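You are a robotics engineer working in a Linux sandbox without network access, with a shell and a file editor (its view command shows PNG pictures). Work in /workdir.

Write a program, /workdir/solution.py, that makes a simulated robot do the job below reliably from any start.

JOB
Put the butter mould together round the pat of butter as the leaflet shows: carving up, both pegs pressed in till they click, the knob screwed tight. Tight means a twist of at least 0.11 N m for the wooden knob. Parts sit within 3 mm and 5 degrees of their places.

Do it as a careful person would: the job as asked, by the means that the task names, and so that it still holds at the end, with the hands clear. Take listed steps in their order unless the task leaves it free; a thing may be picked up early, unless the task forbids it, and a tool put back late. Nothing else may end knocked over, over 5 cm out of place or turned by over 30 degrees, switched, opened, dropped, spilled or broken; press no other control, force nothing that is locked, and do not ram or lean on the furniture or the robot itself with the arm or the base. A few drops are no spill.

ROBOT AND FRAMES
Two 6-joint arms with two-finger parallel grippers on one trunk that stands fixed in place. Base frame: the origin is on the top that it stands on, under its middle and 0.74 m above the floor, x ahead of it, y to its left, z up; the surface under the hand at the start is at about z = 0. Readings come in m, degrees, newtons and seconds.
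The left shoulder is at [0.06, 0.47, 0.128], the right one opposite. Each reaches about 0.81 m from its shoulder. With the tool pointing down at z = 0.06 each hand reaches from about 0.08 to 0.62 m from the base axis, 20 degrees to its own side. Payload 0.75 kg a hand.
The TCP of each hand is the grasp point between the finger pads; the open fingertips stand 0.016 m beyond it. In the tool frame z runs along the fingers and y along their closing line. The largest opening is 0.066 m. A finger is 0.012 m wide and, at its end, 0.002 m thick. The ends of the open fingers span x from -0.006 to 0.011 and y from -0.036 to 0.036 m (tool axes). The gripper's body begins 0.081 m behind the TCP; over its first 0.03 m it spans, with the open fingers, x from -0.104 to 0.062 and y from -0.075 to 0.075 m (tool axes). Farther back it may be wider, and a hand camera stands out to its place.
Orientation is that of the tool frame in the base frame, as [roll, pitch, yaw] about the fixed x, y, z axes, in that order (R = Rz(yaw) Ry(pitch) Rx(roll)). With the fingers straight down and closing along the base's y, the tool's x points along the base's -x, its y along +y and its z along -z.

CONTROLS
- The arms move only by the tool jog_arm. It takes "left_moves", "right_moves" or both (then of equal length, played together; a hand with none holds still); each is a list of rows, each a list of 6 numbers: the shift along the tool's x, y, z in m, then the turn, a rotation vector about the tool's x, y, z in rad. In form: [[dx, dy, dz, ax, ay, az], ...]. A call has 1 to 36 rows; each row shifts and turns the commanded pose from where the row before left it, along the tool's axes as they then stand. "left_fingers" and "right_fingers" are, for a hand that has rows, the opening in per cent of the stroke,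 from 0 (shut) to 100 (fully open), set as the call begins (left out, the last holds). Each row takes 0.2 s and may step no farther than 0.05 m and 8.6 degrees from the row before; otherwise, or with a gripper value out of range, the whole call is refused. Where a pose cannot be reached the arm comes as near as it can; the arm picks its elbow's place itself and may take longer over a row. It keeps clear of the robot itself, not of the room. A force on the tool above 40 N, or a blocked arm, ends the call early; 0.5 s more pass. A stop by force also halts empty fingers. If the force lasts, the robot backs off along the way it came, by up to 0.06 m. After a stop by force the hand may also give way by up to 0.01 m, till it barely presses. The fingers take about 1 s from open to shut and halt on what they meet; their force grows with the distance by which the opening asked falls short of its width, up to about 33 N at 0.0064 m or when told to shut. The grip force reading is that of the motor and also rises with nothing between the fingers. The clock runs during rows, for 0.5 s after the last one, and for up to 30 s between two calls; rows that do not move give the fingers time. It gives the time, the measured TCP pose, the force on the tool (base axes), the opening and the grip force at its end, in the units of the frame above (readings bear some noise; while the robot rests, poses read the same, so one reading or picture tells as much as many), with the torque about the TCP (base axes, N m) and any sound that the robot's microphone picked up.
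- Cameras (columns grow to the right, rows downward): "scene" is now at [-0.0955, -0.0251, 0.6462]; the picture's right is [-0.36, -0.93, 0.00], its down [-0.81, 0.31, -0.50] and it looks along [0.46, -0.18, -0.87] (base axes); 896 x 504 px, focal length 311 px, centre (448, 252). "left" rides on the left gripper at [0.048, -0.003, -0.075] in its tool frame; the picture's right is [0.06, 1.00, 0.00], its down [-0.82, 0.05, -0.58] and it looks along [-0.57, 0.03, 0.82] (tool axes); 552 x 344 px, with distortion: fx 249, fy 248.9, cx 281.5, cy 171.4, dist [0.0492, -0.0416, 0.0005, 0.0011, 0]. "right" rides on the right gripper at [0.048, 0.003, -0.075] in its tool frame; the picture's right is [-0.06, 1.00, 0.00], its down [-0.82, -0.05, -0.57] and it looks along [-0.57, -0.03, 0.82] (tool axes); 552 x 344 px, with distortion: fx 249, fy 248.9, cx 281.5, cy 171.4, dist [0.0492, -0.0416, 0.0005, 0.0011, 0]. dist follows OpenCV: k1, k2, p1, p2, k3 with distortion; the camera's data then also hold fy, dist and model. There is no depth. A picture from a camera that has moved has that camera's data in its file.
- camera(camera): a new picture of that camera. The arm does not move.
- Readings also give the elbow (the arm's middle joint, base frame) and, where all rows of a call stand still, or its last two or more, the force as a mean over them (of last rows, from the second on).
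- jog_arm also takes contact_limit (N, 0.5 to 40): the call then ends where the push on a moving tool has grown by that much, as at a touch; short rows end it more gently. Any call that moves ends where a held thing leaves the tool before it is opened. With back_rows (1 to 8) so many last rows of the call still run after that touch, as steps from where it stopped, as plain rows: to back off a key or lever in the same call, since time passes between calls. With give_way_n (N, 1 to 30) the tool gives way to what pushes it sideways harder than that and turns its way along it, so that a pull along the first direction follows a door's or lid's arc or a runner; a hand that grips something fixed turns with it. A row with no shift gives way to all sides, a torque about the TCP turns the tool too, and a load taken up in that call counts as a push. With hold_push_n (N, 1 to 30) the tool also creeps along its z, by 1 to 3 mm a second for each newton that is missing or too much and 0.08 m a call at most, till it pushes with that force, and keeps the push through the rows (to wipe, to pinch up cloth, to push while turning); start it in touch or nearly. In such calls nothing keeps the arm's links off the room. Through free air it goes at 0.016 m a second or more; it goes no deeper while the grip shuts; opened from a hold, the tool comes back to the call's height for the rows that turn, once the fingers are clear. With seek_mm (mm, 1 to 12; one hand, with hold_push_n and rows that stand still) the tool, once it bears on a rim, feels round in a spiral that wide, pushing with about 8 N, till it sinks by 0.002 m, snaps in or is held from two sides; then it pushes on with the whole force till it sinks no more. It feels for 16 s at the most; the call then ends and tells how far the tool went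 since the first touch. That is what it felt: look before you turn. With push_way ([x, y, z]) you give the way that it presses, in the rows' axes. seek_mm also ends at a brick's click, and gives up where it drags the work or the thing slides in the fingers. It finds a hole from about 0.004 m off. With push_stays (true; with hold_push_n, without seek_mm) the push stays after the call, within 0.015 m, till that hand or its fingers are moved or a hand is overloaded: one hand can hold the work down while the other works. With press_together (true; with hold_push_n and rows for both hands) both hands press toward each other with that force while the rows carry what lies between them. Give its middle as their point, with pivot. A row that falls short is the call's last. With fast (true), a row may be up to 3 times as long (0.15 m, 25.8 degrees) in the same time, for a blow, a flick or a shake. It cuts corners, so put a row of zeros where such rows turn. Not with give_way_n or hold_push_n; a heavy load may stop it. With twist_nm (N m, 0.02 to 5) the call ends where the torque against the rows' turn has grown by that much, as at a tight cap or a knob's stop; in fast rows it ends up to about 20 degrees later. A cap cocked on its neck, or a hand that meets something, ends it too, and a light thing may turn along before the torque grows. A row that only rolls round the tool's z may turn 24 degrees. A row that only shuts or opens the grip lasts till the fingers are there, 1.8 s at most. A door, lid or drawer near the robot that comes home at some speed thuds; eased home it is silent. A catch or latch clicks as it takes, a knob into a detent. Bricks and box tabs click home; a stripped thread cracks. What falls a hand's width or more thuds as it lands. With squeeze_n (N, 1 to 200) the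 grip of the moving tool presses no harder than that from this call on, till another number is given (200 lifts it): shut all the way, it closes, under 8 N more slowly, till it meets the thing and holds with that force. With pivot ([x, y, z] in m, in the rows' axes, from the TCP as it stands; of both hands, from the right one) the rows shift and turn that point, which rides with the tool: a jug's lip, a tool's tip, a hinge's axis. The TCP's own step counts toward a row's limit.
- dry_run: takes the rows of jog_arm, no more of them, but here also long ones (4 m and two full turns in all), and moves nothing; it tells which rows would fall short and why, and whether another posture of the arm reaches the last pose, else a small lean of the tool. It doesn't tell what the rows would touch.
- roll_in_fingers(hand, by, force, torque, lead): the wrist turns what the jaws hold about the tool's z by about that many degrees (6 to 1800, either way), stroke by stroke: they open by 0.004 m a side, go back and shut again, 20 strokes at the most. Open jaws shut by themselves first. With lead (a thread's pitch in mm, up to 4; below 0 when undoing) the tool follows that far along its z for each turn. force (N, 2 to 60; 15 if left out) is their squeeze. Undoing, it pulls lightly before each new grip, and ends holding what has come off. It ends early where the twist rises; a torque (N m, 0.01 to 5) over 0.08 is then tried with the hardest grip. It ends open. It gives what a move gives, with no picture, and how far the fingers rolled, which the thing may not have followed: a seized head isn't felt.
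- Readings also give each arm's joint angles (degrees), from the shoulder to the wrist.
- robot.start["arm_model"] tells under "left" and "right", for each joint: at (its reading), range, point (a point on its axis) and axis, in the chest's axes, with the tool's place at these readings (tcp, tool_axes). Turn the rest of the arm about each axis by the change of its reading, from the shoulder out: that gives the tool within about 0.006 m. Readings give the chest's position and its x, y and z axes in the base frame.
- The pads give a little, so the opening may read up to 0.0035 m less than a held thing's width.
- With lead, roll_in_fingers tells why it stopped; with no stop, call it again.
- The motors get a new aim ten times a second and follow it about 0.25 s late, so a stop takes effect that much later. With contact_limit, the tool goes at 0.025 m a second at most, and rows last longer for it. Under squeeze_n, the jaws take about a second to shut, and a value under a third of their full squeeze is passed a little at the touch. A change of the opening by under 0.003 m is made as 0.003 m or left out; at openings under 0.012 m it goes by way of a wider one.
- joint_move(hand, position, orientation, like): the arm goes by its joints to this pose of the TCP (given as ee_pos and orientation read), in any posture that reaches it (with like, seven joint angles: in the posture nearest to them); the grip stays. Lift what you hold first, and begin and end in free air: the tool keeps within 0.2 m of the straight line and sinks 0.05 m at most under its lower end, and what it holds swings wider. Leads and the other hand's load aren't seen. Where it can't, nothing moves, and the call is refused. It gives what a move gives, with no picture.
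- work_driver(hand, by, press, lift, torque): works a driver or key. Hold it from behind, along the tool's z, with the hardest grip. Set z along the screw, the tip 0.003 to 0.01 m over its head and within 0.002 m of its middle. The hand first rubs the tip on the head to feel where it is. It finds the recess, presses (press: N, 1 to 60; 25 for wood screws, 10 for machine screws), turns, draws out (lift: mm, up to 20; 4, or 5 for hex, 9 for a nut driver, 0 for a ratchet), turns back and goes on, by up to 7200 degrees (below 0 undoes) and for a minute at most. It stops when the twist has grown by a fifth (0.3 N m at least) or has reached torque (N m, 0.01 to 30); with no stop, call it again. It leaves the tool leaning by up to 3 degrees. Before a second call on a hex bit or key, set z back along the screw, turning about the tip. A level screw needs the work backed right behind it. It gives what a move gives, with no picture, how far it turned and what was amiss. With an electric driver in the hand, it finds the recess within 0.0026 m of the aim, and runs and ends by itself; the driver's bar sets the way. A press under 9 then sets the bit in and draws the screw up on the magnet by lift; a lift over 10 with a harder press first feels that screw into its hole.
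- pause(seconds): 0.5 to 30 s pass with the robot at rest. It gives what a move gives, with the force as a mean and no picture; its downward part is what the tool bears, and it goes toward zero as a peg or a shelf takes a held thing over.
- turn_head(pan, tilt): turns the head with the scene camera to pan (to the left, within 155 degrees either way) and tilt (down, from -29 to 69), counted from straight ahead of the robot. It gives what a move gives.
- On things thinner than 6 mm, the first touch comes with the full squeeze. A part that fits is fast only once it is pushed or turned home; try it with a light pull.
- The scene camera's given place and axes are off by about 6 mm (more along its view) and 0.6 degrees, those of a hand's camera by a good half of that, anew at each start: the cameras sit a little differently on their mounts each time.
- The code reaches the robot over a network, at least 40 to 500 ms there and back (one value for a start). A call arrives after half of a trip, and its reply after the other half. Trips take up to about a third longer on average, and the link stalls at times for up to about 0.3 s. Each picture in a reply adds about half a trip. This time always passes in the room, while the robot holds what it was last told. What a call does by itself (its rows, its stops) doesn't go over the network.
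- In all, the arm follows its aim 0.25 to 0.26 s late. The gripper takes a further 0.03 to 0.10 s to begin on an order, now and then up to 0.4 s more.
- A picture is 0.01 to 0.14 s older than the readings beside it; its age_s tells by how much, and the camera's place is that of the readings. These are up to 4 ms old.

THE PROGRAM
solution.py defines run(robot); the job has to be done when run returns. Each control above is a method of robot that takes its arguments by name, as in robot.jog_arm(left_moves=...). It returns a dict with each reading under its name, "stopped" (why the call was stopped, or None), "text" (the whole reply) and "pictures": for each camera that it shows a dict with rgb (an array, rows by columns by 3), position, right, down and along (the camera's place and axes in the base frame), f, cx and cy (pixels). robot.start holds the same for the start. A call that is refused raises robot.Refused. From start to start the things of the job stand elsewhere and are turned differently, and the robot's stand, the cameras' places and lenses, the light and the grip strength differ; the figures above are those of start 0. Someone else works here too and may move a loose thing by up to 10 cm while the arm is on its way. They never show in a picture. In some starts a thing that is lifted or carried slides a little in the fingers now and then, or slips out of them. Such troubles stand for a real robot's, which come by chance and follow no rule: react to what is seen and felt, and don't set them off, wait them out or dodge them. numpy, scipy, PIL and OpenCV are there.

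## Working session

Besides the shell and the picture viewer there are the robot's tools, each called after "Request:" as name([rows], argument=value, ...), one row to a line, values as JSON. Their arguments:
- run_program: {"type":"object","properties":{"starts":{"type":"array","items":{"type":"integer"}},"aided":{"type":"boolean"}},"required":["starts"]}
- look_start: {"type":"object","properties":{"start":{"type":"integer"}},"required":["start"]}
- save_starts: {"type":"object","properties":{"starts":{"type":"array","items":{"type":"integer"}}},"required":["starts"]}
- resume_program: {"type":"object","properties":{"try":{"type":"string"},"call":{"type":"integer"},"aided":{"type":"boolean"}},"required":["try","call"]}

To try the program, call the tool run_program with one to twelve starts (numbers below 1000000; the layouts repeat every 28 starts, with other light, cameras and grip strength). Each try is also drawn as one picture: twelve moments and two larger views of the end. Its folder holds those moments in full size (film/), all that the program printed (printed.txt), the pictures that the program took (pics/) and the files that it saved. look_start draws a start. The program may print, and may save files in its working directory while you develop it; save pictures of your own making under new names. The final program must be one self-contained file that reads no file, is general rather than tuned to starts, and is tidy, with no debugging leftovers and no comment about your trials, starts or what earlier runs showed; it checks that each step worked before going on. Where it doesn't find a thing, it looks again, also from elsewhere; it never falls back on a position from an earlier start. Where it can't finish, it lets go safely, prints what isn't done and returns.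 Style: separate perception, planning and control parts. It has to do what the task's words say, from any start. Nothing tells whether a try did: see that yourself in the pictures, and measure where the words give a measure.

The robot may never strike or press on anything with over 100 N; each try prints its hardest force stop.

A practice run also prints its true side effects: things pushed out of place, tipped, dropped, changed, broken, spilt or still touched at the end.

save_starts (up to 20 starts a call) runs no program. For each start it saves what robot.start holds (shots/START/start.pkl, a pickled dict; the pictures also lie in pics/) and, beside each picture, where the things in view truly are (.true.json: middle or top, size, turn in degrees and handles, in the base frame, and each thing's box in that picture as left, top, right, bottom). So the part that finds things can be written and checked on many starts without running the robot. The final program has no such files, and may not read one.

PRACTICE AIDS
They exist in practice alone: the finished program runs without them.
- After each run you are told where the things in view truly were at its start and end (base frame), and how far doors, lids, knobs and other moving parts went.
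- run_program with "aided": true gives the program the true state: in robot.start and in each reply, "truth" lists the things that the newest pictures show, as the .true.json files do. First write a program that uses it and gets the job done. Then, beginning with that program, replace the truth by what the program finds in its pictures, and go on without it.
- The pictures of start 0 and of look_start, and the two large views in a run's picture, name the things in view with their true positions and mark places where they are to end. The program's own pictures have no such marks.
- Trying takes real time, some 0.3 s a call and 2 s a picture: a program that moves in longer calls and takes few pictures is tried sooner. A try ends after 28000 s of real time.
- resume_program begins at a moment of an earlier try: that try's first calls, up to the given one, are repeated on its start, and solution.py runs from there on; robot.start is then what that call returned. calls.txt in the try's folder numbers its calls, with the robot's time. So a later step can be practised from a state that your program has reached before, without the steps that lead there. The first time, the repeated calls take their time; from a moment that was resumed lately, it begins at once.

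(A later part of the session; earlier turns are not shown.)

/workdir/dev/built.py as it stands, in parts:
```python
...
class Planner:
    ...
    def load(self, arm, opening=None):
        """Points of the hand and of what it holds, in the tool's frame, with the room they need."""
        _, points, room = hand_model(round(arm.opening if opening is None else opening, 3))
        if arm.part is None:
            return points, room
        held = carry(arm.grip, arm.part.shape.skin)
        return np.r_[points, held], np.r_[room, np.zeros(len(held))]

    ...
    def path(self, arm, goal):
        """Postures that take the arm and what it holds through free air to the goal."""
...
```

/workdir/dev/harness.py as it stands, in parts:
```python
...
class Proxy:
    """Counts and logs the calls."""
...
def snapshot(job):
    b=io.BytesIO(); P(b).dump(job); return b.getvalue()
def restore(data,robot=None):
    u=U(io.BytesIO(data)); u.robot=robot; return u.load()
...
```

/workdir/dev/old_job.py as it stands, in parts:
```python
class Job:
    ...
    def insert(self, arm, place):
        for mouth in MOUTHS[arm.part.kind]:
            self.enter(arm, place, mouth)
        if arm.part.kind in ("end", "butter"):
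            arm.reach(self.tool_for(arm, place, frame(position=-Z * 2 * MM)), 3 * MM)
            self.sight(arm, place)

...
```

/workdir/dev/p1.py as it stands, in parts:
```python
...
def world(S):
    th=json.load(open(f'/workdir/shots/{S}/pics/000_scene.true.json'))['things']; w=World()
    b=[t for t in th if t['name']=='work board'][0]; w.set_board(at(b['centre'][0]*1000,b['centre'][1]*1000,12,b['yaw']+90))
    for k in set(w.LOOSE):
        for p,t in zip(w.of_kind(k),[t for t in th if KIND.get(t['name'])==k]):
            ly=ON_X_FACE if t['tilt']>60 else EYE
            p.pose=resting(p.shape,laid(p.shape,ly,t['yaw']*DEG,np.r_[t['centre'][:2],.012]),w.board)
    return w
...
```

```bash
cd /workdir; sed -n 290,560p src/f_planning.py; cat dev/show.py dev/sub.py dev/load.py
```

```text
        _, points, room = hand_model(round(arm.opening if opening is None else opening, 3))
        if arm.part is None:
            return points, room
        held = carry(arm.grip, arm.part.shape.skin)
        return np.r_[points, held], np.r_[room, np.zeros(len(held))]

    def raised(self, arm, q, height, points):
        """Postures from q upward till all the points are above the height."""
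        path = [q]
        while len(path) < 30:
            tool = arm.kinematics.forward(path[-1])
            if carry(tool, points)[:, 2].min() >= height:
                break
            step = arm.kinematics.solve(shifted(tool, Z * 0.015))
            if step[2] < min(path[-1][2], 45 * DEG) or step[4] > 115 * DEG:
                step = path[-1] - np.eye(6)[1] * 0.015 / np.linalg.norm(tool[:3, 3] - arm.kinematics.shoulder)
            path.append(step)
        return path

    def path(self, arm, goal):
        """Postures that take the arm and what it holds through free air to the goal."""
        points, room = self.load(arm)
        things = self.obstacles() + self.beside(arm)
        start, end = arm.kinematics.solve(arm.tool), arm.kinematics.solve(goal)
        ends = [(pose, clearance(carry(pose, points), room, things)) for pose in (arm.tool, goal)]

        def free(q):
            tool = arm.kinematics.forward(q)
            needed = min([margin] + [there - MM + 0.25 * apart(tool, pose)[0] for pose, there in ends])
            return clearance(carry(tool, points), room, things) > needed - (0.02 - margin) / 3

        for margin in (0.02, 0.008):
            for height in (0, 0.09, 0.12, 0.15, 0.19, 0.24, 0.3):
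                up, down = self.raised(arm, start, height, points), self.raised(arm, end, height, points)
                path = up + postures_between(up[-1], down[-1]) + down[::-1]
                if all(map(free, path)):
                    return path
            path = detour(start, end, lambda q: arm.kinematics.within_limits(q) and free(q))
            if path:
                return path
        raise Trouble(f"the {arm.name} arm has no free path")

    def view(self, arm, target, like=None, distance=0.2):
        """A pose from which the arm's camera sees the target, turned as `like` if that can be."""
        poses = [aimed(arm, target, tilt, 0, spin, distance) for tilt in (0, 15, 30, 45)
                 for spin in range(-150, 151, 50)]
        if like is not None:
            poses.append(looking(arm, like[:3, :3], target, distance))
        things = self.obstacles()
        costs = [0.3 * strain(arm, pose) + (0 if like is None else 2 * apart(pose, like)[1]) for pose in poses]
        for k in np.argsort(costs):
            if np.isfinite(costs[k]) and hand_clearance(poses[k], FULL_OPENING, things) > 0.015:
                return poses[k]
        if distance > 0.3:
            raise Trouble(f"the {arm.name} arm cannot look there")
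        return self.view(arm, target, like, distance + 0.04)

    def lookouts(self, target):
        """Some arms and poses from which their cameras see the target from different sides."""
        things, options = self.obstacles(), []
        for arm, tilt, lean, spin in itertools.product(self.arms, (-10, 5, 20, 35, 50), (0, 25, -25), span(100, 50)):
            view = aimed(arm, target, tilt, lean, spin, 0.25)
            eye = (view @ arm.calibration.mount)[:3, 3] - target
            if eye[2] > 0.14 and strain(arm, view) < 5 and hand_clearance(view, FULL_OPENING, things) > 0.025:
                options.append((eye, arm, view))
        chosen = sorted(options, key=lambda option: -option[0][2])[:1]
        while 0 < len(chosen) < 5:
            chosen.append(max(options, key=lambda one: min(np.linalg.norm(one[0] - other[0]) for other in chosen)))
        return sorted([option[1:] for option in chosen], key=lambda option: option[0].name)

    def watch(self, holder, tools):
        """A pose from which the free arm's camera best measures the held part on the mould, at the first tool pose."""
        arm, base, shape = self.other(holder), self.world.base, holder.part.shape
        pose, (mould, members) = tools[0] @ holder.grip, self.world.mould()
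        feet = carry(pose, box_points(shape.bounds, 1)[::2])
        target = 0.3 * carry(pose, shape.bounds.mean(0)[None])[0] + 0.4 * feet.mean(0) + 0.3 * base.pose[:3, 3]
        holding = [thing for tool in tools + [shifted(tools[0], Z * 0.03)]
                   for thing in arm_at(holder, tool, holder.opening)] + [(shape, pose)]
        obstacles, camera, options = self.obstacles(), copy.copy(arm.picture), []
        toward = target - arm.kinematics.shoulder
        for swing, slant, spin in itertools.product(span(60, 30), (35, 50, 65), span(180, 60)[1:]):
            rotation = (turn(Z * (np.arctan2(toward[1], toward[0]) + swing * DEG)) @ turn(-Y * slant * DEG)
                        @ np.diag([-1.0, 1, -1]) @ turn(Z * spin * DEG) @ turn(Y * SIGHT))
            for distance in (0.2, 0.24, 0.29):
                view = looking(arm, rotation, target, distance)
                cost = strain(arm, view)
                if (cost < 6 and hand_clearance(view, FULL_OPENING, holding) > 0.025
                        and hand_clearance(view, FULL_OPENING, obstacles) > 0.015):
                    options.append((cost, view))
                    break
        best, hidden = (np.inf, None), self.world.things(*members) + [hand_at(tools[0], holder.opening)]
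        for cost, view in sorted(options, key=first)[:40]:
            camera.pose = view @ arm.calibration.mount
            unsure = [doubt(telling(camera, *thing, hidden + [other]), feet - thing[1][:3, 3])
                      for thing, other in itertools.permutations([(shape, pose), (mould, base.pose)])]
            best = min(best, (np.hypot(*unsure) * (1 + cost / 20), view), key=first)
        dbg("watch", len(options), best[0] / MM)
        if best[1] is None:
            raise Trouble(f"the {arm.name} arm cannot watch")
        return best[1]

    # ---- grasps

    def lift_of(self, part, pose):
        """How far the part must rise from this pose to be clear of what is round it."""
        points, things = carry(pose, part.shape.skin), self.obstacles(part)
        return next((lift for lift in np.arange(0.015, 0.11, 0.005)
                     if clearance(points + Z * lift, 0 * points[:, 0], things) > 0.008), 0.11)

    def pick(self, arm, part, grasp, pose=None):
        """The cost of taking the part so, where it is or at the given pose, and the tool's pose for it."""
        pose = part.pose if pose is None else pose
        things, options = self.obstacles(part) + [(part.shape, pose)], []
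        for alike in ALIKE[part.kind] if part.shape.profile is not None else ROUND[:1]:
            tool = pose @ alike @ grasp.tool @ grasp.skew
            if tool[2, 2] < -0.4 and abs(tool[2, 1]) < (0.75 if part.shape.profile is None else 0.35):
                lifted = strain(arm, shifted(tool, Z * RISE.get(part.kind, 0.02)))
                options.append((max(strain(arm, tool), strain(arm, backed(tool, 0.035))) + 0.3 * lifted, tool))
        best = (np.inf, None)
        for cost, tool in sorted(options, key=first):
            if cost < best[0]:
                cost += crowding(min(hand_clearance(backed(tool, back), grasp.opening, things, caution=grasp.caution)
                                     for back in (0, 0.015, 0.035)))
                best = min(best, (cost, tool), key=first)
        return best

    def corners(self, arm, tool, place, mouth):
        """The corners with which a part, held with the tool so, can enter the mouth, with their costs; best first."""
        seat, options = self.world.base.pose @ place, []
        for signs in mouth.choices:
            pose = seat @ mouth.pose(signs, 0) @ tool
            cost = strain(arm, pose) + 0.5 * strain(arm, shifted(pose, Z * HOVER)) + 3 * (1 + pose[2, 2])
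            options.append((cost, signs))
        return sorted(options)

    def put(self, arm, part, grasp, seat):
        """The cost of seating the part with this grasp, and the part's pose in the base's frame then."""
        options = []
        for alike in ALIKE[part.kind]:
            tool = self.world.base.pose @ seat @ alike @ grasp.tool
            if tool[2, 2] < (-0.99 if part.kind == "knob" else -0.55) and np.isfinite(strain(arm, tool)):
                entries = [self.corners(arm, grasp.tool, seat @ alike, mouth)[0][0] for mouth in MOUTHS[part.kind]]
                entry = max(entries or [strain(arm, shifted(tool, Z * (ENTRY[part.kind] + HOVER)))])
                options.append((strain(arm, tool) + 0.5 * entry, tool, seat @ alike))
        best, things = (np.inf, None), self.obstacles(part)
        for cost, tool, place in sorted(options, key=first):
            if cost < best[0]:
                tool = shifted(tool, Z * LET_GO.get(part.kind, 0))
                cost += min(crowding(hand_clearance(tool, grasp.release, things) + MM), 100)
                best = min(best, (cost, place), key=first)
        return best

    def meeting(self, giver, given, taker, taken):
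        """Where a part can pass from one grasp to the other: the cost and the part's pose."""
        way_a, way_b, best = given.tool[:3, 2], taken.tool[:3, 2], (np.inf, None)
        if not -0.45 < way_a @ way_b < 0.6 or apart(given.tool, taken.tool)[0] < 0.035:
            return best
        room = hand_clearance(taken.tool, taken.opening, [hand_at(given.tool, given.opening)])
        if room < 0.008:
            return best
        across, down = unit(way_b - way_a), unit(way_a + way_b)
        local = np.array([np.cross(across, -down), across, -down]).T
        facing = turn(Z * np.pi * (taker.name == "left"))
        middle = (given.tool[:3, 3] + taken.tool[:3, 3]) / 2
        for x, tip, swing in itertools.product((0.22, 0.3), (0, 20, -20), (0, 20)):
            rotation = turn(-Y * swing * DEG) @ turn(X * tip * DEG) @ facing @ local.T
            pose = frame(rotation, np.array([x, 0, 0.22]) - rotation @ middle)
            cost = strain(giver, pose @ given.tool) + strain(taker, pose @ taken.tool) + 0.03 / room
            best = min(best, (cost, pose), key=first)
        return best

    def free_spots(self, part, lying=EYE):
        """Poses on level ground with room round them, in reach of both arms; the best first."""
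        things = self.world.things(part)[1:] + [STANDS, (Solid(SHAPES["board"].boxes[1:]), self.world.board)]
        found, round_part = [], part.shape.profile is not None and lying is EYE
        for x, y, yaw in itertools.product(span(0.18, 0.02) + 0.32, span(0.3, 0.02),
                                           [0] if round_part else range(0, 180 if lying is EYE else 360, 30)):
            pose = laid(part.shape, lying, yaw * DEG, [x, y, 0])
            corners = carry(pose, box_points(part.shape.bounds + [[-0.008], [0.008]], 0.03))
            ground = ground_height(corners, self.world.board)
            if np.ptp(ground) == 0:
                room = clearance(corners + Z * ground[0], 0 * ground, things, 0.04)
                if room > 0.012:
                    found.append((np.hypot(x - 0.1, 1.5 * y) - 5 * room, shifted(pose, Z * ground[0])))
        return [pose for _, pose in sorted(found, key=first)]

    # ---- routes

    def starts(self, part, pose=None, grasps=grasps_of):
        """The ways to take the part, as cost, arm and grasp; the best first."""
        if part.holder is not None and pose is None:
            return [(0, part.holder, part.holder.grasp())]
        options = [(self.pick(arm, part, grasp, pose)[0] + grasp.cost + FAILURE_COST * part.failures(arm, grasp),
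                    arm, grasp) for arm in self.arms for grasp in grasps(part.kind)]
        return sorted([option for option in options if np.isfinite(option[0])], key=first)[:200]

    def direct(self, part, starts, seat):
        best = Route()
        for cost, arm, grasp in starts:
            if cost < best.cost:
                best = min(best, Route(cost + self.put(arm, part, grasp, seat)[0], part, seat, [(arm, grasp)]))
        return best

    def by_table(self, part, starts, seat):
        """One hand puts the part down upright, to be taken again."""
        best, stops = Route(), [] if part.kind in RACKED else self.free_spots(part)
        for stop in stops[:6] + stops[6::len(stops) // 12 + 1]:
            for alike in ALIKE[part.kind] if part.shape.profile is None else ROUND[:1]:
                cost, hold = min([(cost + self.pick(arm, part, grasp, stop @ alike)[0], (arm, grasp))
                                  for cost, arm, grasp in starts[:12]], key=first)
                if cost + RELAY_COST < best.cost:
                    onward = self.direct(part, self.starts(part, stop @ alike), seat)
                    best = min(best, Route(cost + RELAY_COST + onward.cost, part, seat, [hold], stop @ alike))
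            if best.cost < RELAY_COST + 6:
                break
        return best

    def by_hands(self, part, starts, seat):
        """The part goes from hand to hand, and back if need be."""
        ends = [(self.put(arm, part, g, seat)[0] + g.cost, arm, g) for arm in self.arms for g in grasps_of(part.kind)]
        pairs = [(a[0] + b[0], a[1:], b[1:]) for a in starts for b in ends if np.isfinite(b[0])]
        best = Route()
        for cost, one, last in sorted(pairs, key=first):
            if one[0] is not last[0] and cost + HANDOVER_COST < best.cost:
                best = min(best, Route(cost + HANDOVER_COST + self.meeting(*one, *last)[0], part, seat, [one, last]))
        for cost, one, last in sorted(pairs, key=first)[:400:8]:
            for grasp in grasps_of(part.kind)[::3] if one[0] is last[0] and cost + 2 * HANDOVER_COST < best.cost else ():
                middle = self.other(one[0]), grasp
                more = self.meeting(*one, *middle)[0]
                if np.isfinite(more):
                    more += self.meeting(*middle, *last)[0] + 2 * HANDOVER_COST
                    best = min(best, Route(cost + more, part, seat, [one, middle, last]))
        return best

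    def by_turning_over(self, part, starts):
        """One hand lays the part on free ground, on another of its faces, from where the way on may be easier."""
        best = Route()
        for lying in (ON_X_FACE, ON_X_FACE.T, ON_Y_FACE, ON_Y_FACE.T) if starts else ():
            size = np.abs(lying) @ np.ptp(part.shape.bounds, axis=0)
            if size[2] < 1.5 * size[:2].min() and (part.propped or part.holder or lying[2] @ part.pose[2, :3] < 0.9):
                for stop in self.free_spots(part, lying)[:400:10]:
                    for cost, arm, grasp in starts[:40]:
                        if cost < best.cost:
                            cost += self.pick(arm, part, grasp, stop)[0]
                            best = min(best, Route(cost, part, None, [(arm, grasp)], stop))
        return best

    def route(self, parts, seats):
        """The cheapest way of one of the parts into one of the seats."""
        best = Route()
        for grasps in (grasps_of, odd_grasps_of):
            starts = [self.starts(part, grasps=grasps) for part in parts]
            for way, price in ((self.direct, 0), (self.by_table, RELAY_COST), (self.by_hands, HANDOVER_COST)):
                for (part, options), seat in itertools.product(zip(parts, starts), seats):
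                    if options and options[0][0] + price + 3 * (price > 0) < best.cost:
                        best = min(best, way(part, options, seat))
            if best.cost < 25:
                return best
        for part, options in zip(parts, starts) if not np.isfinite(best.cost) else ():
            best = min(best, self.by_turning_over(part, options))
        if not np.isfinite(best.cost):
            raise Trouble(f"the hands cannot bring the {parts[0].kind} to its place")
        return best
# usage: show.py RUN call... : overlays of the world model as before that picture
import sys; sys.path.insert(0,'/workdir/dev')
exec(open('/workdir/dev/load.py').read()); import harness,built
ims=[]; sc=float(os.environ.get('SC',1.4))
for n,(p,a,job) in shots(sys.argv[1],list(map(int,sys.argv[2:]))).items():
    items=job.world.things()+[(b.part.shape,b.tool@b.grip) for b in job.arms if b.part]
    im=overlay(p,[(s,T) for s,T in items if hasattr(s,'outline')],sc,gamma=.8)
    if a: im[cv2.resize(cv2.morphologyEx(p.clear,cv2.MORPH_GRADIENT,np.ones((2,2))),im.shape[1::-1],interpolation=0)>0]=(255,0,255)
    cv2.putText(im,str(n),(5,20),0,.7,(255,0,0),2); ims.append(im)
sheet(ims,cols=min(2,len(ims)))
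def sub(fn,a,b,n=1):
    fn='/workdir/src/'+fn.replace('.py','')+'.py'; s=open(fn).read(); assert s.count(a)>=1,(fn,a); open(fn,'w').write(s.replace(a,b,n))
def between(fn,a,b,new):
    fn='/workdir/src/'+fn.replace('.py','')+'.py'; s=open(fn).read(); i=s.index(a); j=s.index(b,i) if b else len(s); open(fn,'w').write(s[:i]+new+s[j:])
import glob as _g, pickle, sys, time, os
sys.path.insert(0,"/workdir/dev")
for _f in sorted(_g.glob('/workdir/src/[a-z]_*.py')): exec(compile(open(_f).read(),_f,'exec'))
def dbg(*a): print("   ",*[round(float(x),2) if isinstance(x,(float,np.floating)) else x for x in a])
np.set_printoptions(precision=2,suppress=True,linewidth=190)
KIND={'butter mould base':'base','carved print block':'block','butter pat':'butter','grooved side board':'side','end board':'end','clamp yoke':'yoke','press plate':'plate','locking peg':'peg','wooden knob':'knob','work board':'board'}
def overlay(p,items,sc=2,crop=None,gamma=1):
    im=cv2.resize((255*(p.rgb/255.)**gamma).astype(np.uint8),None,fx=sc,fy=sc,interpolation=cv2.INTER_CUBIC)
    for k,(sh,T) in enumerate(items):
        P,D,_=edges_in_sight(p,sh,T,[it for j,it in enumerate(items) if j!=k])
        for u in (p.pixels(carry(T,P))+.5)*sc-.5: cv2.circle(im,(int(round(u[0])),int(round(u[1]))),1 if sc>2 else 0,(0,255,255),-1)
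    return im if crop is None else im[int(crop[1]*sc):int(crop[3]*sc),int(crop[0]*sc):int(crop[2]*sc)]
def sheet(ims,fn='/tmp/a.png',cols=2,rot=False):
    h=max(i.shape[0] for i in ims);w=max(i.shape[1] for i in ims); W=np.zeros((h*((len(ims)+cols-1)//cols),w*cols,3),np.uint8)
    for k,i in enumerate(ims): W[k//cols*h:k//cols*h+i.shape[0],k%cols*w:k%cols*w+i.shape[1]]=i[::-1,::-1] if rot else i
    cv2.imwrite(fn,W[...,::-1])
def scatter(x,y,c=None,size=(300,240),title=''):
    im=np.full((size[1],size[0],3),255,np.uint8); x=np.asarray(x,float); y=np.asarray(y,float)
    fx=lambda v:int(30+(v-x.min())/(np.ptp(x)+1e-9)*(size[0]-40)); fy=lambda v:int(size[1]-20-(v-y.min())/(np.ptp(y)+1e-9)*(size[1]-35))
    cv2.line(im,(fx(0),0),(fx(0),size[1]),(200,200,200)); cv2.line(im,(0,fy(0)),(size[0],fy(0)),(200,200,200))
    pal=[(0,0,0),(255,0,0),(0,0,255),(0,160,0),(255,160,0),(200,0,200)]
    for k in range(len(x)): cv2.circle(im,(fx(x[k]),fy(y[k])),2,pal[int(c[k])%6] if c is not None else pal[0],-1)
    for t,p in ((f'{y.max():.2f} {title}',(0,12)),(f'{y.min():.2f}',(0,size[1]-18)),(f'{x.min():.2f}',(25,size[1]-4)),(f'{x.max():.2f}',(size[0]-45,size[1]-4))): cv2.putText(im,t,p,0,0.4,(0,0,0))
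    return im
def jac(k,q):
    T=k.forward(q); return np.array([difference(k.forward(q+1e-6*e),T)/1e-6 for e in np.eye(6)]).T
def shots(run,which=None):
    import harness
    st,L=harness.read_log(sorted(_g.glob(f'/workdir/runs/{run}*'))[0]); out={}
    for n,name,kw,r,snap in L:
        if name!='camera' or (which and n not in which): continue
        harness.unpacked(r)
        job=harness.restore(snap); cam=kw['camera']; p=Picture(r['pictures'][cam]); a=None
        if cam!='scene':
            a=job.arms[cam=='right']; a.read=p.pose@inverse(a.calibration.read_mount); p.pose=a.tool@a.calibration.mount; p.mask_fingers(a.tool,a.opening); a.calibration.board_redness is None or p.mark_warm(a.calibration.board_redness)
        out[n]=(p,a,job)
    return out
S=spread(1,1)
```

```bash
cd /workdir; ls -la runs/052_start108 | head -40; cat > dev/shrink.py <<'EOF'
import sys,os,pickle,glob,time; sys.path.insert(0,'/workdir/dev')
import harness,built
for run in sorted(glob.glob('/workdir/runs/052_*'),key=lambda r:os.path.getsize(r+'/log.pkl')):
    t=time.time(); f=open(run+'/log.pkl','rb'); g=open(run+'/log2.pkl','wb'); pickle.dump(pickle.load(f),g)
    def slim(snap):
        job=harness.restore(snap,None)
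        for p in job.world.parts: p.backdrop=None
        job.robot=harness.Proxy.__new__(harness.Proxy)
        for a in job.arms: a.robot=job.robot
        return harness.snapshot(job)
    try:
        while True:
            n,name,k,r,snap=pickle.load(f)
            pickle.dump((n,name,k,r,snap and slim(snap)),g)
    except (EOFError,pickle.UnpicklingError): pass
    g.close(); os.replace(run+'/log2.pkl',run+'/log.pkl')
    for ck in glob.glob(run+'/ck_*.pkl'):
        n,snap=pickle.load(open(ck,'rb')); pickle.dump((n,slim(snap)),open(ck,'wb'))
    print(run,os.path.getsize(run+'/log.pkl')>>20,round(time.time()-t),flush=True)
EOF
python dev/shrink.py; df -h /workdir | tail -1; du -sh runs
```

```text
total 1757456
drwxr-xr-x   4 agent agent       4096 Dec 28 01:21 .
drwxr-xr-x 112 agent agent       4096 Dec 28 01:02 ..
-rw-r--r--   1 agent agent       7459 Jan  1  1970 calls.txt
-rw-r--r--   1 agent agent      14792 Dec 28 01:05 ck_cal.pkl
-rw-r--r--   1 agent agent   28920118 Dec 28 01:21 ck_last.pkl
-rw-r--r--   1 agent agent    7241020 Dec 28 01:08 ck_s1.pkl
-rw-r--r--   1 agent agent   14467216 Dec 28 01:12 ck_s2.pkl
-rw-r--r--   1 agent agent   28918326 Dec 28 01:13 ck_s3.pkl
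-rw-r--r--   1 agent agent      20924 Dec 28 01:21 dbg.txt
drwxr-xr-x   2 agent agent       4096 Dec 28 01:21 film
-rw-r--r--   1 agent agent    1332290 Jan  1  1970 film.png
-rw-r--r--   1 agent agent 1718649699 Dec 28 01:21 log.pkl
drwxr-xr-x   2 agent agent      12288 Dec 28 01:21 pics
-rw-r--r--   1 agent agent        431 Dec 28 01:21 printed.txt
-rw-r--r--   1 agent agent         99 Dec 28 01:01 solution.py
/workdir/runs/052_start106 8 0
/workdir/runs/052_start108 33 2
/workdir/runs/052_start110 42 2
/workdir/runs/052_start104 47 2
/workdir/runs/052_start102 43 2
/workdir/runs/052_start109 43 2
/workdir/runs/052_start103 44 3
/workdir/runs/052_start105 54 4
/workdir/runs/052_start107 67 5
/workdir/runs/052_start111 59 6
/workdir/runs/052_start100 108 9
/workdir/runs/052_start101 95 10
/dev/vda        252G  9.4G   72G  12% /
7.8G	runs
```

```bash
cd /workdir; f=$(ls shots/*/pics/*scene*.true.json | head -1); head -c 2500 $f; echo; for r in runs/052_*; do echo "== $r"; grep -E "MISHAP|DROPPED|hint|FOUND|SEATED" $r/dbg.txt | cut -c1-130; done | head -330
```

```text
{"time_s": 0.0, "things": [{"name": "butter mould base", "centre": [0.315, -0.06, 0.022], "size": [0.21, 0.12, 0.02], "yaw": -90.0, "tilt": 0, "foot_top_z": [0.012, 0.032], "box": [344, 206, 446, 277]}, {"name": "carved print block", "centre": [0.235, 0.264, 0.018], "size": [0.099, 0.059, 0.012], "yaw": 169.0, "tilt": 0, "foot_top_z": [0.012, 0.024], "box": [234, 295, 272, 347]}, {"name": "butter pat", "centre": [0.385, 0.116, 0.034], "size": [0.094, 0.054, 0.04], "yaw": 1.0, "tilt": 0, "foot_top_z": [0.014, 0.054], "box": [295, 214, 330, 260]}, {"name": "grooved side board", "centre": [0.423, -0.295, 0.052], "size": [0.18, 0.012, 0.073], "yaw": -90.0, "tilt": 0, "foot_top_z": [0.015, 0.088], "box": [435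, 151, 504, 190]}, {"name": "grooved side board", "centre": [0.487, -0.295, 0.052], "size": [0.18, 0.012, 0.073], "yaw": -90.0, "tilt": 0, "foot_top_z": [0.015, 0.088], "box": [426, 135, 493, 173]}, {"name": "end board", "centre": [0.295, -0.221, 0.043], "size": [0.008, 0.069, 0.062], "yaw": -90.0, "tilt": 0, "foot_top_z": [0.012, 0.074], "box": [455, 201, 470, 236]}, {"name": "end board", "centre": [0.295, -0.269, 0.043], "size": [0.008, 0.069, 0.062], "yaw": -90.0, "tilt": 0, "foot_top_z": [0.012, 0.074], "box": [472, 195, 489, 230]}, {"name": "clamp yoke", "centre": [0.19, -0.256, 0.023], "size": [0.016, 0.106, 0.034], "yaw": 128.0, "tilt": 7, "foot_top_z": [0.0, 0.047], "box": [471, 239, 517, 273]}, {"name": "clamp yoke", "centre": [0.272, -0.431, 0.029], "size": [0.016, 0.106, 0.034], "yaw": 172.0, "tilt": 0, "foot_top_z": [0.012, 0.046], "box": [520, 196, 566, 216]}, {"name": "press plate", "centre": [0.48, 0.14, 0.022], "size": [0.098, 0.058, 0.02], "yaw": -90.0, "tilt": 0, "foot_top_z": [0.012, 0.032], "box": [276, 197, 321, 229]}, {"name": "locking peg", "centre": [0.465, -0.032, 0.06], "size": [0.018, 0.018, 0.096], "yaw": -90.0, "tilt": 0, "foot_top_z": [0.012, 0.109], "box": [356, 171, 367, 192]}, {"name": "locking peg", "centre": [0.465, -0.088, 0.06], "size": [0.018, 0.018, 0.096], "yaw": -90.0, "tilt": 0, "foot_top_z": [0.012, 0.109], "box": [379, 164, 389, 185]}, {"name": "wooden knob", "centre": [0.401, 0.306, 0.028], "size": [0.032, 0.032, 0.032], "yaw": -9.0, "tilt": 0, "foot_top_z": [0.012, 0.044], "box": [216, 250, 235, 265]}, {"name": "work board", "centre": [0.38, -0.06, 0.024], "size": [0.84, 0.31, 0.047], "yaw": -90.0, "tilt": 0, "foot_top_z": [0.0, 0.047], "box": [205, 140, 567, 343]}, {"name": "butter mould leaflet", "centre": [0.
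== runs/052_start100
86 SEATED block [-0.48  0.04 -0.04 -0.04 -0.05 -0.13] [0.55 0.15 0.1 ]
109 DROPPED butter [364.19  49.93 139.22]
109 MISHAP dropped on purpose
115 hint butter [355. 160.  40.]
134 FOUND butter 0.91 [379.94 134.61  13.51] [-0. -0. -1.]
183 SEATED butter [ 2.98  1.8   0.11  0.13 -0.08 -0.06] [3.01 1.85 0.24]
187 SEATED butter [ 2.85  1.89  0.15  0.21 -0.02 -0.13] [2.91 2.   0.26]
187 MISHAP the butter does not sit in its place
229 SEATED butter [-1.74  0.36 -0.09  0.28 -0.04  0.23] [1.85 0.54 0.26]
253 DROPPED side [ 402.62 -210.38  145.46]
253 MISHAP dropped on purpose
260 hint side [  50. -600.   40.]
277 FOUND side 0.2 [-116.2  -732.21   88.69] [-0.96  0.03 -0.29]
277 MISHAP the side is nowhere to be seen
285 hint side [ 415. -200.   40.]
304 FOUND side 0.58 [ 415.08 -279.29   25.83] [ 0.    0.01 -1.  ]
339 SEATED side [-0.22  0.54 -0.18 -0.15 -0.05  0.18] [0.24 0.82 0.28]
401 SEATED side [ 4.11 -0.64 -0.42  0.18  0.06  0.83] [4.21 1.95 0.53]
405 SEATED side [ 4.9  -0.28 -0.79  0.19 -0.04  0.71] [4.98 1.39 0.87]
405 MISHAP the side does not sit in its place
450 SEATED side [ 0.06 -0.07 -0.6   0.29 -0.04 -0.11] [0.08 0.24 0.7 ]
493 SEATED end [ 0.11 -0.08 -0.24  0.09  0.13  0.52] [0.42 0.12 0.31]
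518 DROPPED end [ 299.48 -136.32  189.2 ]
518 MISHAP dropped on purpose
524 hint end [ 325. -205.   40.]
543 FOUND end 0.49 [ 286.36 -205.13   18.67] [ 0.02 -0.01 -1.  ]
634 SEATED end [ 0.26 -0.08 -0.34  0.62  0.49  0.25] [0.41 0.1  0.75]
656 DROPPED yoke [ 218.03 -124.5   174.9 ]
656 MISHAP dropped on purpose
662 hint yoke [ 190. -190.   40.]
681 FOUND yoke 0.8 [ 217.35 -161.77   19.27] [ 0.93 -0.03  0.36]
786 MISHAP the yoke finds no way in
899 MISHAP the yoke finds no way in
1014 MISHAP the yoke finds no way in
1131 MISHAP the yoke finds no way in
== runs/052_start101
66 DROPPED block [122.89 178.93 111.03]
66 MISHAP dropped on purpose
72 hint block [ 90. 185.  40.]
91 FOUND block 0.71 [110.96 191.06   9.63] [ 0. -0.  1.]
127 SEATED block [ 0.46  0.72 -0.39 -0.36 -0.02 -0.09] [0.5  0.8  0.59]
149 DROPPED butter [378.77 213.23 132.73]
149 MISHAP dropped on purpose
155 hint butter [370. 190.  40.]
174 FOUND butter 0.83 [382.49 233.77  12.78] [-0.    0.01 -1.  ]
222 SEATED butter [ 1.83  1.86  0.09  0.06 -0.07 -0.1 ] [1.88 1.94 0.17]
246 DROPPED side [393.18 -94.97 156.5 ]
246 MISHAP dropped on purpose
252 hint side [420. -80.  40.]
271 FOUND side 0.75 [ 466.68 -134.38   30.31] [ 0.12 -0.99 -0.01]
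309 SEATED side [-0.53 -0.51 -0.5   0.17 -0.06 -0.19] [0.55 0.81 0.62]
331 DROPPED side [ 445.31 -143.72   77.8 ]
331 MISHAP dropped on purpose
338 hint side [ 415. -220.   40.]
357 FOUND side 0.47 [ 460.9  -144.55   30.32] [ 0.14 -0.99 -0.01]
411 SEATED side [-0.17  0.97 -0.56 -0.69  0.1   0.03] [0.17 1.02 0.79]
456 SEATED end [ 0.17  0.2  -0.41  0.53 -0.8  -0.58] [0.52 0.25 0.78]
481 DROPPED end [ 278.27 -130.44  216.01]
481 MISHAP dropped on purpose
487 hint end [280. -90.  40.]
506 FOUND end 0.72 [291.44 -73.58  17.22] [ 0.91  0.01 -0.41]
509 MISHAP the end cannot be gripped as planned
571 SEATED end [ 0.17 -1.09 -0.35 -0.44  0.11  0.05] [0.2  1.09 0.62]
625 SEATED yoke [-0.27 -0.1   0.08  0.07  0.44  0.07] [0.33 0.11 0.21]
649 DROPPED yoke [ 260.61 -247.23   87.55]
649 MISHAP dropped on purpose
655 hint yoke [ 250. -290.   40.]
674 FOUND yoke 0.55 [ 243.47 -327.     46.96] [-0.02  0.    1.  ]
748 SEATED yoke [-0.1   0.16  0.06  0.15 -1.08 -0.23] [0.31 0.2  0.35]
799 SEATED peg [-0.84  1.38  0.91 -0.34  0.37 -0.23] [0.88 1.42 0.99]
850 SEATED peg [-0.44  0.67  0.8   0.11  0.1   0.15] [0.47 0.7  0.82]
874 DROPPED plate [474.95 223.12 171.79]
874 MISHAP dropped on purpose
880 hint plate [445. 255.  40.]
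897 FOUND plate 0.92 [481.22 229.99  12.79] [-0.  0. -1.]
953 SEATED plate [ 2.82  2.55  8.81 -1.17 -2.14  0.02] [ 2.85  2.6  11.23]
957 SEATED plate [ 0.27 -0.61  7.34 -1.59 -2.27  0.72] [ 0.66  1.26 10.09]
957 MISHAP the plate does not sit in its place
1006 SEATED plate [ 1.49  0.08  4.15  0.22 -0.61  0.02] [1.5  0.1  4.78]
1199 MISHAP the knob does not get tight
1341 MISHAP the knob does not get tight
1483 MISHAP the knob does not get tight
1624 MISHAP the knob does not get tight
1767 MISHAP the knob does not get tight
== runs/052_start102
69 DROPPED block [189.28 124.8  136.15]
69 MISHAP dropped on purpose
75 hint block [125. 225.  40.]
94 FOUND block 0.79 [145.2  216.13  17.49] [0.1  0.12 0.99]
142 SEATED block [ 0.58  0.57  0.04 -0.01  0.06 -0.08] [0.62 0.64 0.09]
165 DROPPED butter [289.12 151.6  144.83]
165 MISHAP dropped on purpose
171 hint butter [285. 185.  40.]
190 FOUND butter 0.87 [274.93 203.21  52.95] [-0.04 -0.01  1.  ]
220 SEATED butter [ 0.36  1.39  0.17 -0.18  0.1   0.19] [0.45 1.55 0.33]
245 DROPPED side [ 337.52 -108.7   169.92]
245 MISHAP dropped on purpose
251 hint side [ 390. -125.   40.]
270 FOUND side 0.25 [ 375.98 -195.28   26.67] [-0.15  0.02 -0.99]
270 MISHAP the side is nowhere to be seen
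312 SEATED side [-0.49  0.65  0.01  0.04  0.   -0.01] [0.49 0.67 0.02]
327 MISHAP something is in the way of the right arm
389 SEATED side [ 0.15 -0.23 -0.53  0.54  0.07  0.11] [0.16 0.4  0.7 ]
414 DROPPED end [ 247.47 -215.8   180.34]
414 MISHAP dropped on purpose
420 hint end [ 250. -180.   40.]
439 FOUND end 0.82 [ 248.42 -217.63   27.64] [-0.8   0.01 -0.6 ]
442 MISHAP the end cannot be gripped as planned
486 SEATED end [-0.28  1.57  1.03  1.13  1.14 -0.01] [0.3  1.58 1.79]
492 MISHAP the hands cannot bring the end to its place
496 MISHAP the hands cannot bring the end to its place
500 MISHAP the hands cannot bring the end to its place
504 MISHAP the hands cannot bring the end to its place
508 MISHAP the hands cannot bring the end to its place
== runs/052_start103
65 MISHAP the right arm was stopped: stopped in row 6 (right hand): the held thing left the tool; the commanded pose is now the me
72 hint block [110.  70.  40.]
91 FOUND block 0.84 [120.18  69.53  10.37] [-0.  0.  1.]
129 SEATED block [ 0.07 -0.25  0.1  -0.03  0.04 -0.08] [0.12 0.32 0.15]
167 SEATED butter [-0.24  1.53  0.11  0.1   0.01 -0.01] [0.24 1.54 0.16]
189 DROPPED side [ 367.38 -256.99  124.43]
189 MISHAP dropped on purpose
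196 hint side [ 380. -395.   40.]
213 FOUND side 0.56 [ 371.3  -296.8    25.11] [ 0.  0. -1.]
249 SEATED side [-0.6   0.84 -0.13 -0.1   0.04  0.04] [0.61 0.9  0.2 ]
311 SEATED side [ 1.46 -0.59 -0.53  0.58  0.14 -0.93] [1.57 2.05 0.82]
333 DROPPED end [ 243.67 -269.42  152.74]
333 MISHAP dropped on purpose
339 hint end [ 510. -550.   40.]
356 FOUND end 0.05 [ 474.25 -554.47   56.6 ] [0.68 0.31 0.66]
356 MISHAP the end is nowhere to be seen
452 SEATED end [-0.05 -0.81 -0.35 -0.26  0.1   0.08] [0.1  0.81 0.51]
462 MISHAP the end is not where it was
469 hint end [115. 515.  40.]
486 FOUND end 0.08 [164.65 491.73  15.83] [-0.82  0.32 -0.47]
486 MISHAP the end is nowhere to be seen
490 MISHAP the hands cannot bring the end to its place
494 MISHAP the hands cannot bring the end to its place
498 MISHAP the hands cannot bring the end to its place
== runs/052_start104
70 DROPPED block [268.19 228.06 123.26]
70 MISHAP dropped on purpose
76 hint block [245. 240.  40.]
95 FOUND block 0.8 [247.67 267.21  22.12] [-0. -0.  1.]
135 SEATED block [-0.74  0.39 -0.13  0.06 -0.13 -0.07] [0.78 0.45 0.27]
158 DROPPED butter [350.07  52.11 138.34]
158 MISHAP dropped on purpose
164 hint butter [350. 165.  40.]
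184 FOUND butter 0.87 [364.29 130.87  13.3 ] [ 0.  0. -1.]
233 SEATED butter [-0.79  0.18  0.54  0.09  0.17 -0.42] [0.99 0.53 0.72]
277 SEATED side [-0.61  0.69 -0.25 -0.    0.08 -0.16] [0.62 0.93 0.38]
298 DROPPED side [ 460.81 -313.95  118.25]
298 MISHAP dropped on purpose
305 hint side [  55. -600.   40.]
323 FOUND side 0.13 [  46.73 -659.37   60.35] [-0.59 -0.8   0.11]
323 MISHAP the side is nowhere to be seen
331 hint side [ 475. -230.   40.]
348 FOUND side 0.48 [ 461.31 -311.57   26.79] [ 0.    0.01 -1.  ]
403 SEATED side [ 0.36 -0.91 -1.06  0.66  0.52 -0.05] [0.37 0.98 1.95]
446 SEATED end [-0.19 -0.62 -0.32 -0.46 -0.52  0.21] [0.31 0.64 0.63]
470 DROPPED end [ 269.31 -236.26  187.14]
470 MISHAP dropped on purpose
476 hint end [ 275. -250.   40.]
495 FOUND end 0.36 [ 270.96 -234.8    25.01] [ 0.02  0.09 -1.  ]
495 MISHAP the end is nowhere to be seen
499 MISHAP the hands cannot bring the end to its place
503 MISHAP the hands cannot bring the end to its place
507 MISHAP the hands cannot bring the end to its place
== runs/052_start105
71 DROPPED block [134.15  -4.4   50.2 ]
71 MISHAP dropped on purpose
78 hint block [90. 25. 40.]
97 FOUND block 0.81 [100.66   5.79  10.37] [ 0.01 -0.01  1.  ]
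131 SEATED block [ 0.57 -0.49 -0.09  0.04  0.12  0.04] [0.6  0.53 0.21]
154 DROPPED butter [292.84  55.07 144.9 ]
154 MISHAP dropped on purpose
160 hint butter [285. 130.  40.]
179 FOUND butter 0.9 [303.4  163.34  54.12] [0.   0.01 1.  ]
210 SEATED butter [-0.22  0.23  0.17  0.29 -0.14  0.03] [0.24 0.26 0.42]
232 DROPPED side [ 353.02 -145.41  155.49]
232 MISHAP dropped on purpose
238 hint side [ 420. -230.   40.]
257 FOUND side 0.83 [ 372.88 -241.95   96.02] [-0.14  0.    0.99]
293 SEATED side [-0.4   0.61 -0.09  0.06 -0.01 -0.02] [0.4  0.63 0.11]
338 SEATED side [-0.15 -0.36 -0.18  0.19  0.05  0.06] [0.16 0.45 0.28]
361 DROPPED end [ 260.74 -116.85  185.81]
361 MISHAP dropped on purpose
367 hint end [ 220. -230.   40.]
386 FOUND end 0.6 [ 245.09 -219.6    73.63] [-0.22 -0.01  0.97]
421 SEATED end [ 0.65  0.71  1.82  1.95 -0.17  0.27] [0.82 0.75 3.01]
444 DROPPED end [ 249.12 -185.7   187.64]
444 MISHAP dropped on purpose
450 hint end [ 230. -195.   40.]
469 FOUND end 0.91 [ 243.38 -165.05   31.42] [ 1.    0.01 -0.01]
522 SEATED end [ 0.26 -0.77 -0.31 -0.13  0.43  0.11] [0.33 0.78 0.41]
574 SEATED yoke [-0.22  0.26 -0.15  0.1   0.41  0.06] [0.28 0.27 0.3 ]
597 DROPPED yoke [ 184.87 -275.57   87.63]
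597 MISHAP dropped on purpose
604 hint yoke [ 140. -375.   40.]
624 FOUND yoke 0.72 [ 137.84 -374.03    6.41] [ 0.78 -0.04 -0.62]
624 MISHAP the hands cannot bring the yoke to its place
628 MISHAP the hands cannot bring the yoke to its place
632 MISHAP the hands cannot bring the yoke to its place
636 MISHAP the hands cannot bring the yoke to its place
== runs/052_start106
52 MISHAP the hands cannot bring the block to its place
56 MISHAP the hands cannot bring the block to its place
60 MISHAP the hands cannot bring the block to its place
64 MISHAP the hands cannot bring the block to its place
68 MISHAP the hands cannot bring the block to its place
== runs/052_start107
65 DROPPED block [254.32 173.48 104.46]
65 MISHAP dropped on purpose
71 hint block [490. 525.  40.]
88 FOUND block 0.06 [641.91 382.9   26.48] [-0.25  0.43 -0.87]
88 MISHAP the block is nowhere to be seen
141 SEATED block [-0.34  0.38  0.08 -0.03  0.14  0.19] [0.44 0.55 0.21]
165 DROPPED butter [379.03 148.68 112.39]
165 MISHAP dropped on purpose
172 hint butter [355. 135.  40.]
192 FOUND butter 0.93 [376.31 148.02  52.97] [-0. -0.  1.]
226 SEATED butter [ 1.13  0.99 -0.03  0.1   0.11 -0.19] [1.22 1.15 0.17]
246 DROPPED side [ 491.02 -287.86  120.26]
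246 MISHAP dropped on purpose
253 hint side [ 495. -550.   40.]
270 FOUND side 0.15 [ 569.79 -417.77   -1.36] [-0.03  0.35 -0.94]
270 MISHAP the side is nowhere to be seen
278 hint side [ 520. -365.   40.]
295 FOUND side 0.53 [ 491.9  -287.89   25.64] [ 0. -0. -1.]
343 SEATED side [ 1.19 -0.11 -0.36  0.59  0.41  0.5 ] [1.24 0.9  1.07]
407 SEATED side [ 1.12 -1.79  0.92  0.12 -0.13  0.14] [1.14 2.   1.14]
512 SEATED end [ 0.38  0.65  0.61 -0.16  1.02  0.16] [0.48 0.66 0.77]
559 SEATED end [-0.17  0.51  0.06  0.54 -0.01  0.14] [0.25 0.52 0.38]
584 DROPPED yoke [ 283.   -252.21  127.63]
584 MISHAP dropped on purpose
590 hint yoke [ 220. -335.   40.]
610 FOUND yoke 0.85 [ 242.47 -339.95   40.31] [0.01 0.12 0.99]
664 MISHAP the yoke does not sit in its place
707 MISHAP the yoke is not to be seen where it should be
732 MISHAP the mould is not to be seen where it should be
776 MISHAP something is in the way of the right arm
== runs/052_start108
67 DROPPED block [256.83 216.73  76.69]
67 MISHAP dropped on purpose
74 hint block [220. 265.  40.]
93 FOUND block 0.78 [226.9  304.71  22.65] [ 0. -0.  1.]
129 SEATED block [-0.56 -0.1   0.02  0.11 -0.   -0.02] [0.57 0.11 0.08]
138 MISHAP the butter cannot be gripped as planned
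148 MISHAP the butter cannot be gripped as planned
188 SEATED butter [ 3.59  2.27 -0.68 -0.1  -0.17 -0.63] [3.9  2.79 0.87]
192 SEATED butter [ 4.21  2.53  0.28  0.13 -0.15 -0.58] [4.49 3.   0.46]
192 MISHAP the butter does not sit in its place
233 SEATED butter [ 0.57  0.8  -0.34  0.31 -0.06  0.28] [0.7  1.03 0.54]
290 SEATED side [ 0.41  0.25 -0.42 -0.18 -0.12 -0.33] [0.44 0.77 0.63]
310 DROPPED side [ 477.82 -138.87  120.07]
310 MISHAP dropped on purpose
317 hint side [ 455. -185.   40.]
336 FOUND side 0.35 [ 479.97 -143.35   26.73] [-0.04  0.09 -1.  ]
336 MISHAP the side is nowhere to be seen
343 MISHAP the side is not where it was
349 hint side [ 80. 600.  40.]
368 FOUND side 0.07 [-80.92 758.91 112.22] [ 0.84 -0.06  0.54]
368 MISHAP the side is nowhere to be seen
375 MISHAP the side is not where it was
== runs/052_start109
90 SEATED block [-0.11  0.39  0.03 -0.14 -0.02 -0.11] [0.17 0.49 0.12]
113 DROPPED butter [321.98 107.   142.72]
113 MISHAP dropped on purpose
119 hint butter [505. 520.  40.]
136 FOUND butter 0.0 [658.94 384.8  157.72] [ 0.77  0.23 -0.6 ]
136 MISHAP the butter is nowhere to be seen
172 SEATED butter [-0.3   0.01  0.05  0.15  0.   -0.01] [0.31 0.02 0.12]
194 DROPPED side [ 337.42 -117.12  167.7 ]
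194 MISHAP dropped on purpose
200 hint side [ 385. -130.   40.]
219 FOUND side 0.28 [ 372.23 -211.08   30.06] [-0.28  0.01 -0.96]
219 MISHAP the side is nowhere to be seen
259 SEATED side [-0.44  0.34 -0.18 -0.07 -0.06 -0.14] [0.45 0.56 0.28]
317 SEATED side [ 0.7  -0.01 -0.24  0.2   0.23  0.23] [0.72 0.37 0.61]
340 DROPPED end [ 244.86 -217.69  180.54]
340 MISHAP dropped on purpose
346 hint end [ 520. -565.   40.]
363 FOUND end 0.13 [ 505.75 -596.16   18.54] [ 0.8   0.45 -0.39]
363 MISHAP the end is nowhere to be seen
403 SEATED end [ 0.2   0.52 -0.84 -0.03 -0.18  0.09] [0.26 0.53 0.87]
413 MISHAP the end is not where it was
420 hint end [100. 515.  40.]
420 MISHAP the end is nowhere to be seen
424 hint end [ 100. -595.   40.]
443 FOUND end 0.17 [ 186.95 -585.37   44.54] [-0.76  0.49  0.42]
443 MISHAP the end is nowhere to be seen
450 MISHAP the end is not where it was
457 hint end [ 55. 570.  40.]
474 FOUND end 0.0 [-56.   707.7   31.89] [-0.17 -0.89 -0.42]
474 MISHAP the end is nowhere to be seen
== runs/052_start110
70 DROPPED block [245.76 177.58 100.54]
70 MISHAP dropped on purpose
76 hint block [210. 245.  40.]
95 FOUND block 0.91 [212.09 272.56  22.36] [ 0.   -0.01  1.  ]
131 SEATED block [ 0.23  0.14 -0.05 -0.03  0.01  0.24] [0.35 0.35 0.08]
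154 DROPPED butter [295.58 138.43 143.52]
154 MISHAP dropped on purpose
160 hint butter [255. 150.  40.]
179 FOUND butter 0.89 [291.94 141.34  51.6 ] [0.01 0.   1.  ]
212 SEATED butter [ 0.27 -0.32 -0.19  0.15 -0.09 -0.03] [0.28 0.35 0.33]
235 DROPPED side [ 321.97 -101.25  225.47]
235 MISHAP dropped on purpose
241 hint side [ 310. -110.   40.]
260 FOUND side 0.85 [ 293.06 -138.91   34.55] [-0.04  1.   -0.04]
361 MISHAP the side finds no way in
453 MISHAP something is in the way of the left arm
457 MISHAP the left arm has no free path
460 MISHAP the left arm has no free path
== runs/052_start111
90 SEATED block [ 0.69 -0.45 -0.07 -0.14  0.07  0.03] [0.7  0.47 0.2 ]
112 DROPPED butter [370.11 103.17 139.86]
112 MISHAP dropped on purpose
118 hint butter [390. 140.  40.]
137 FOUND butter 0.77 [384.41 171.73  14.34] [ 0. -0. -1.]
188 SEATED butter [ 0.63 -0.65  0.1   0.05  0.03  0.14] [0.7  0.76 0.16]
232 SEATED side [ 0.86 -0.62  0.29 -0.2  -0.06  0.02] [0.86 0.65 0.41]
274 SEATED side [-0.49 -0.77 -0.28 -0.31  0.2  -0.23] [0.51 1.13 0.63]
318 SEATED end [ 0.25  0.68 -0.25  0.    0.09 -0.06] [0.28 0.69 0.26]
341 DROPPED end [ 298.35 -152.12  196.79]
341 MISHAP dropped on purpose
347 hint end [ 305. -165.   40.]
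366 FOUND end 0.47 [ 293.94 -171.97   23.  ] [-0.01  0.   -1.  ]
422 SEATED end [ 0.79 -0.25 -1.01 -0.34  0.43  0.08] [0.83 0.26 1.24]
```

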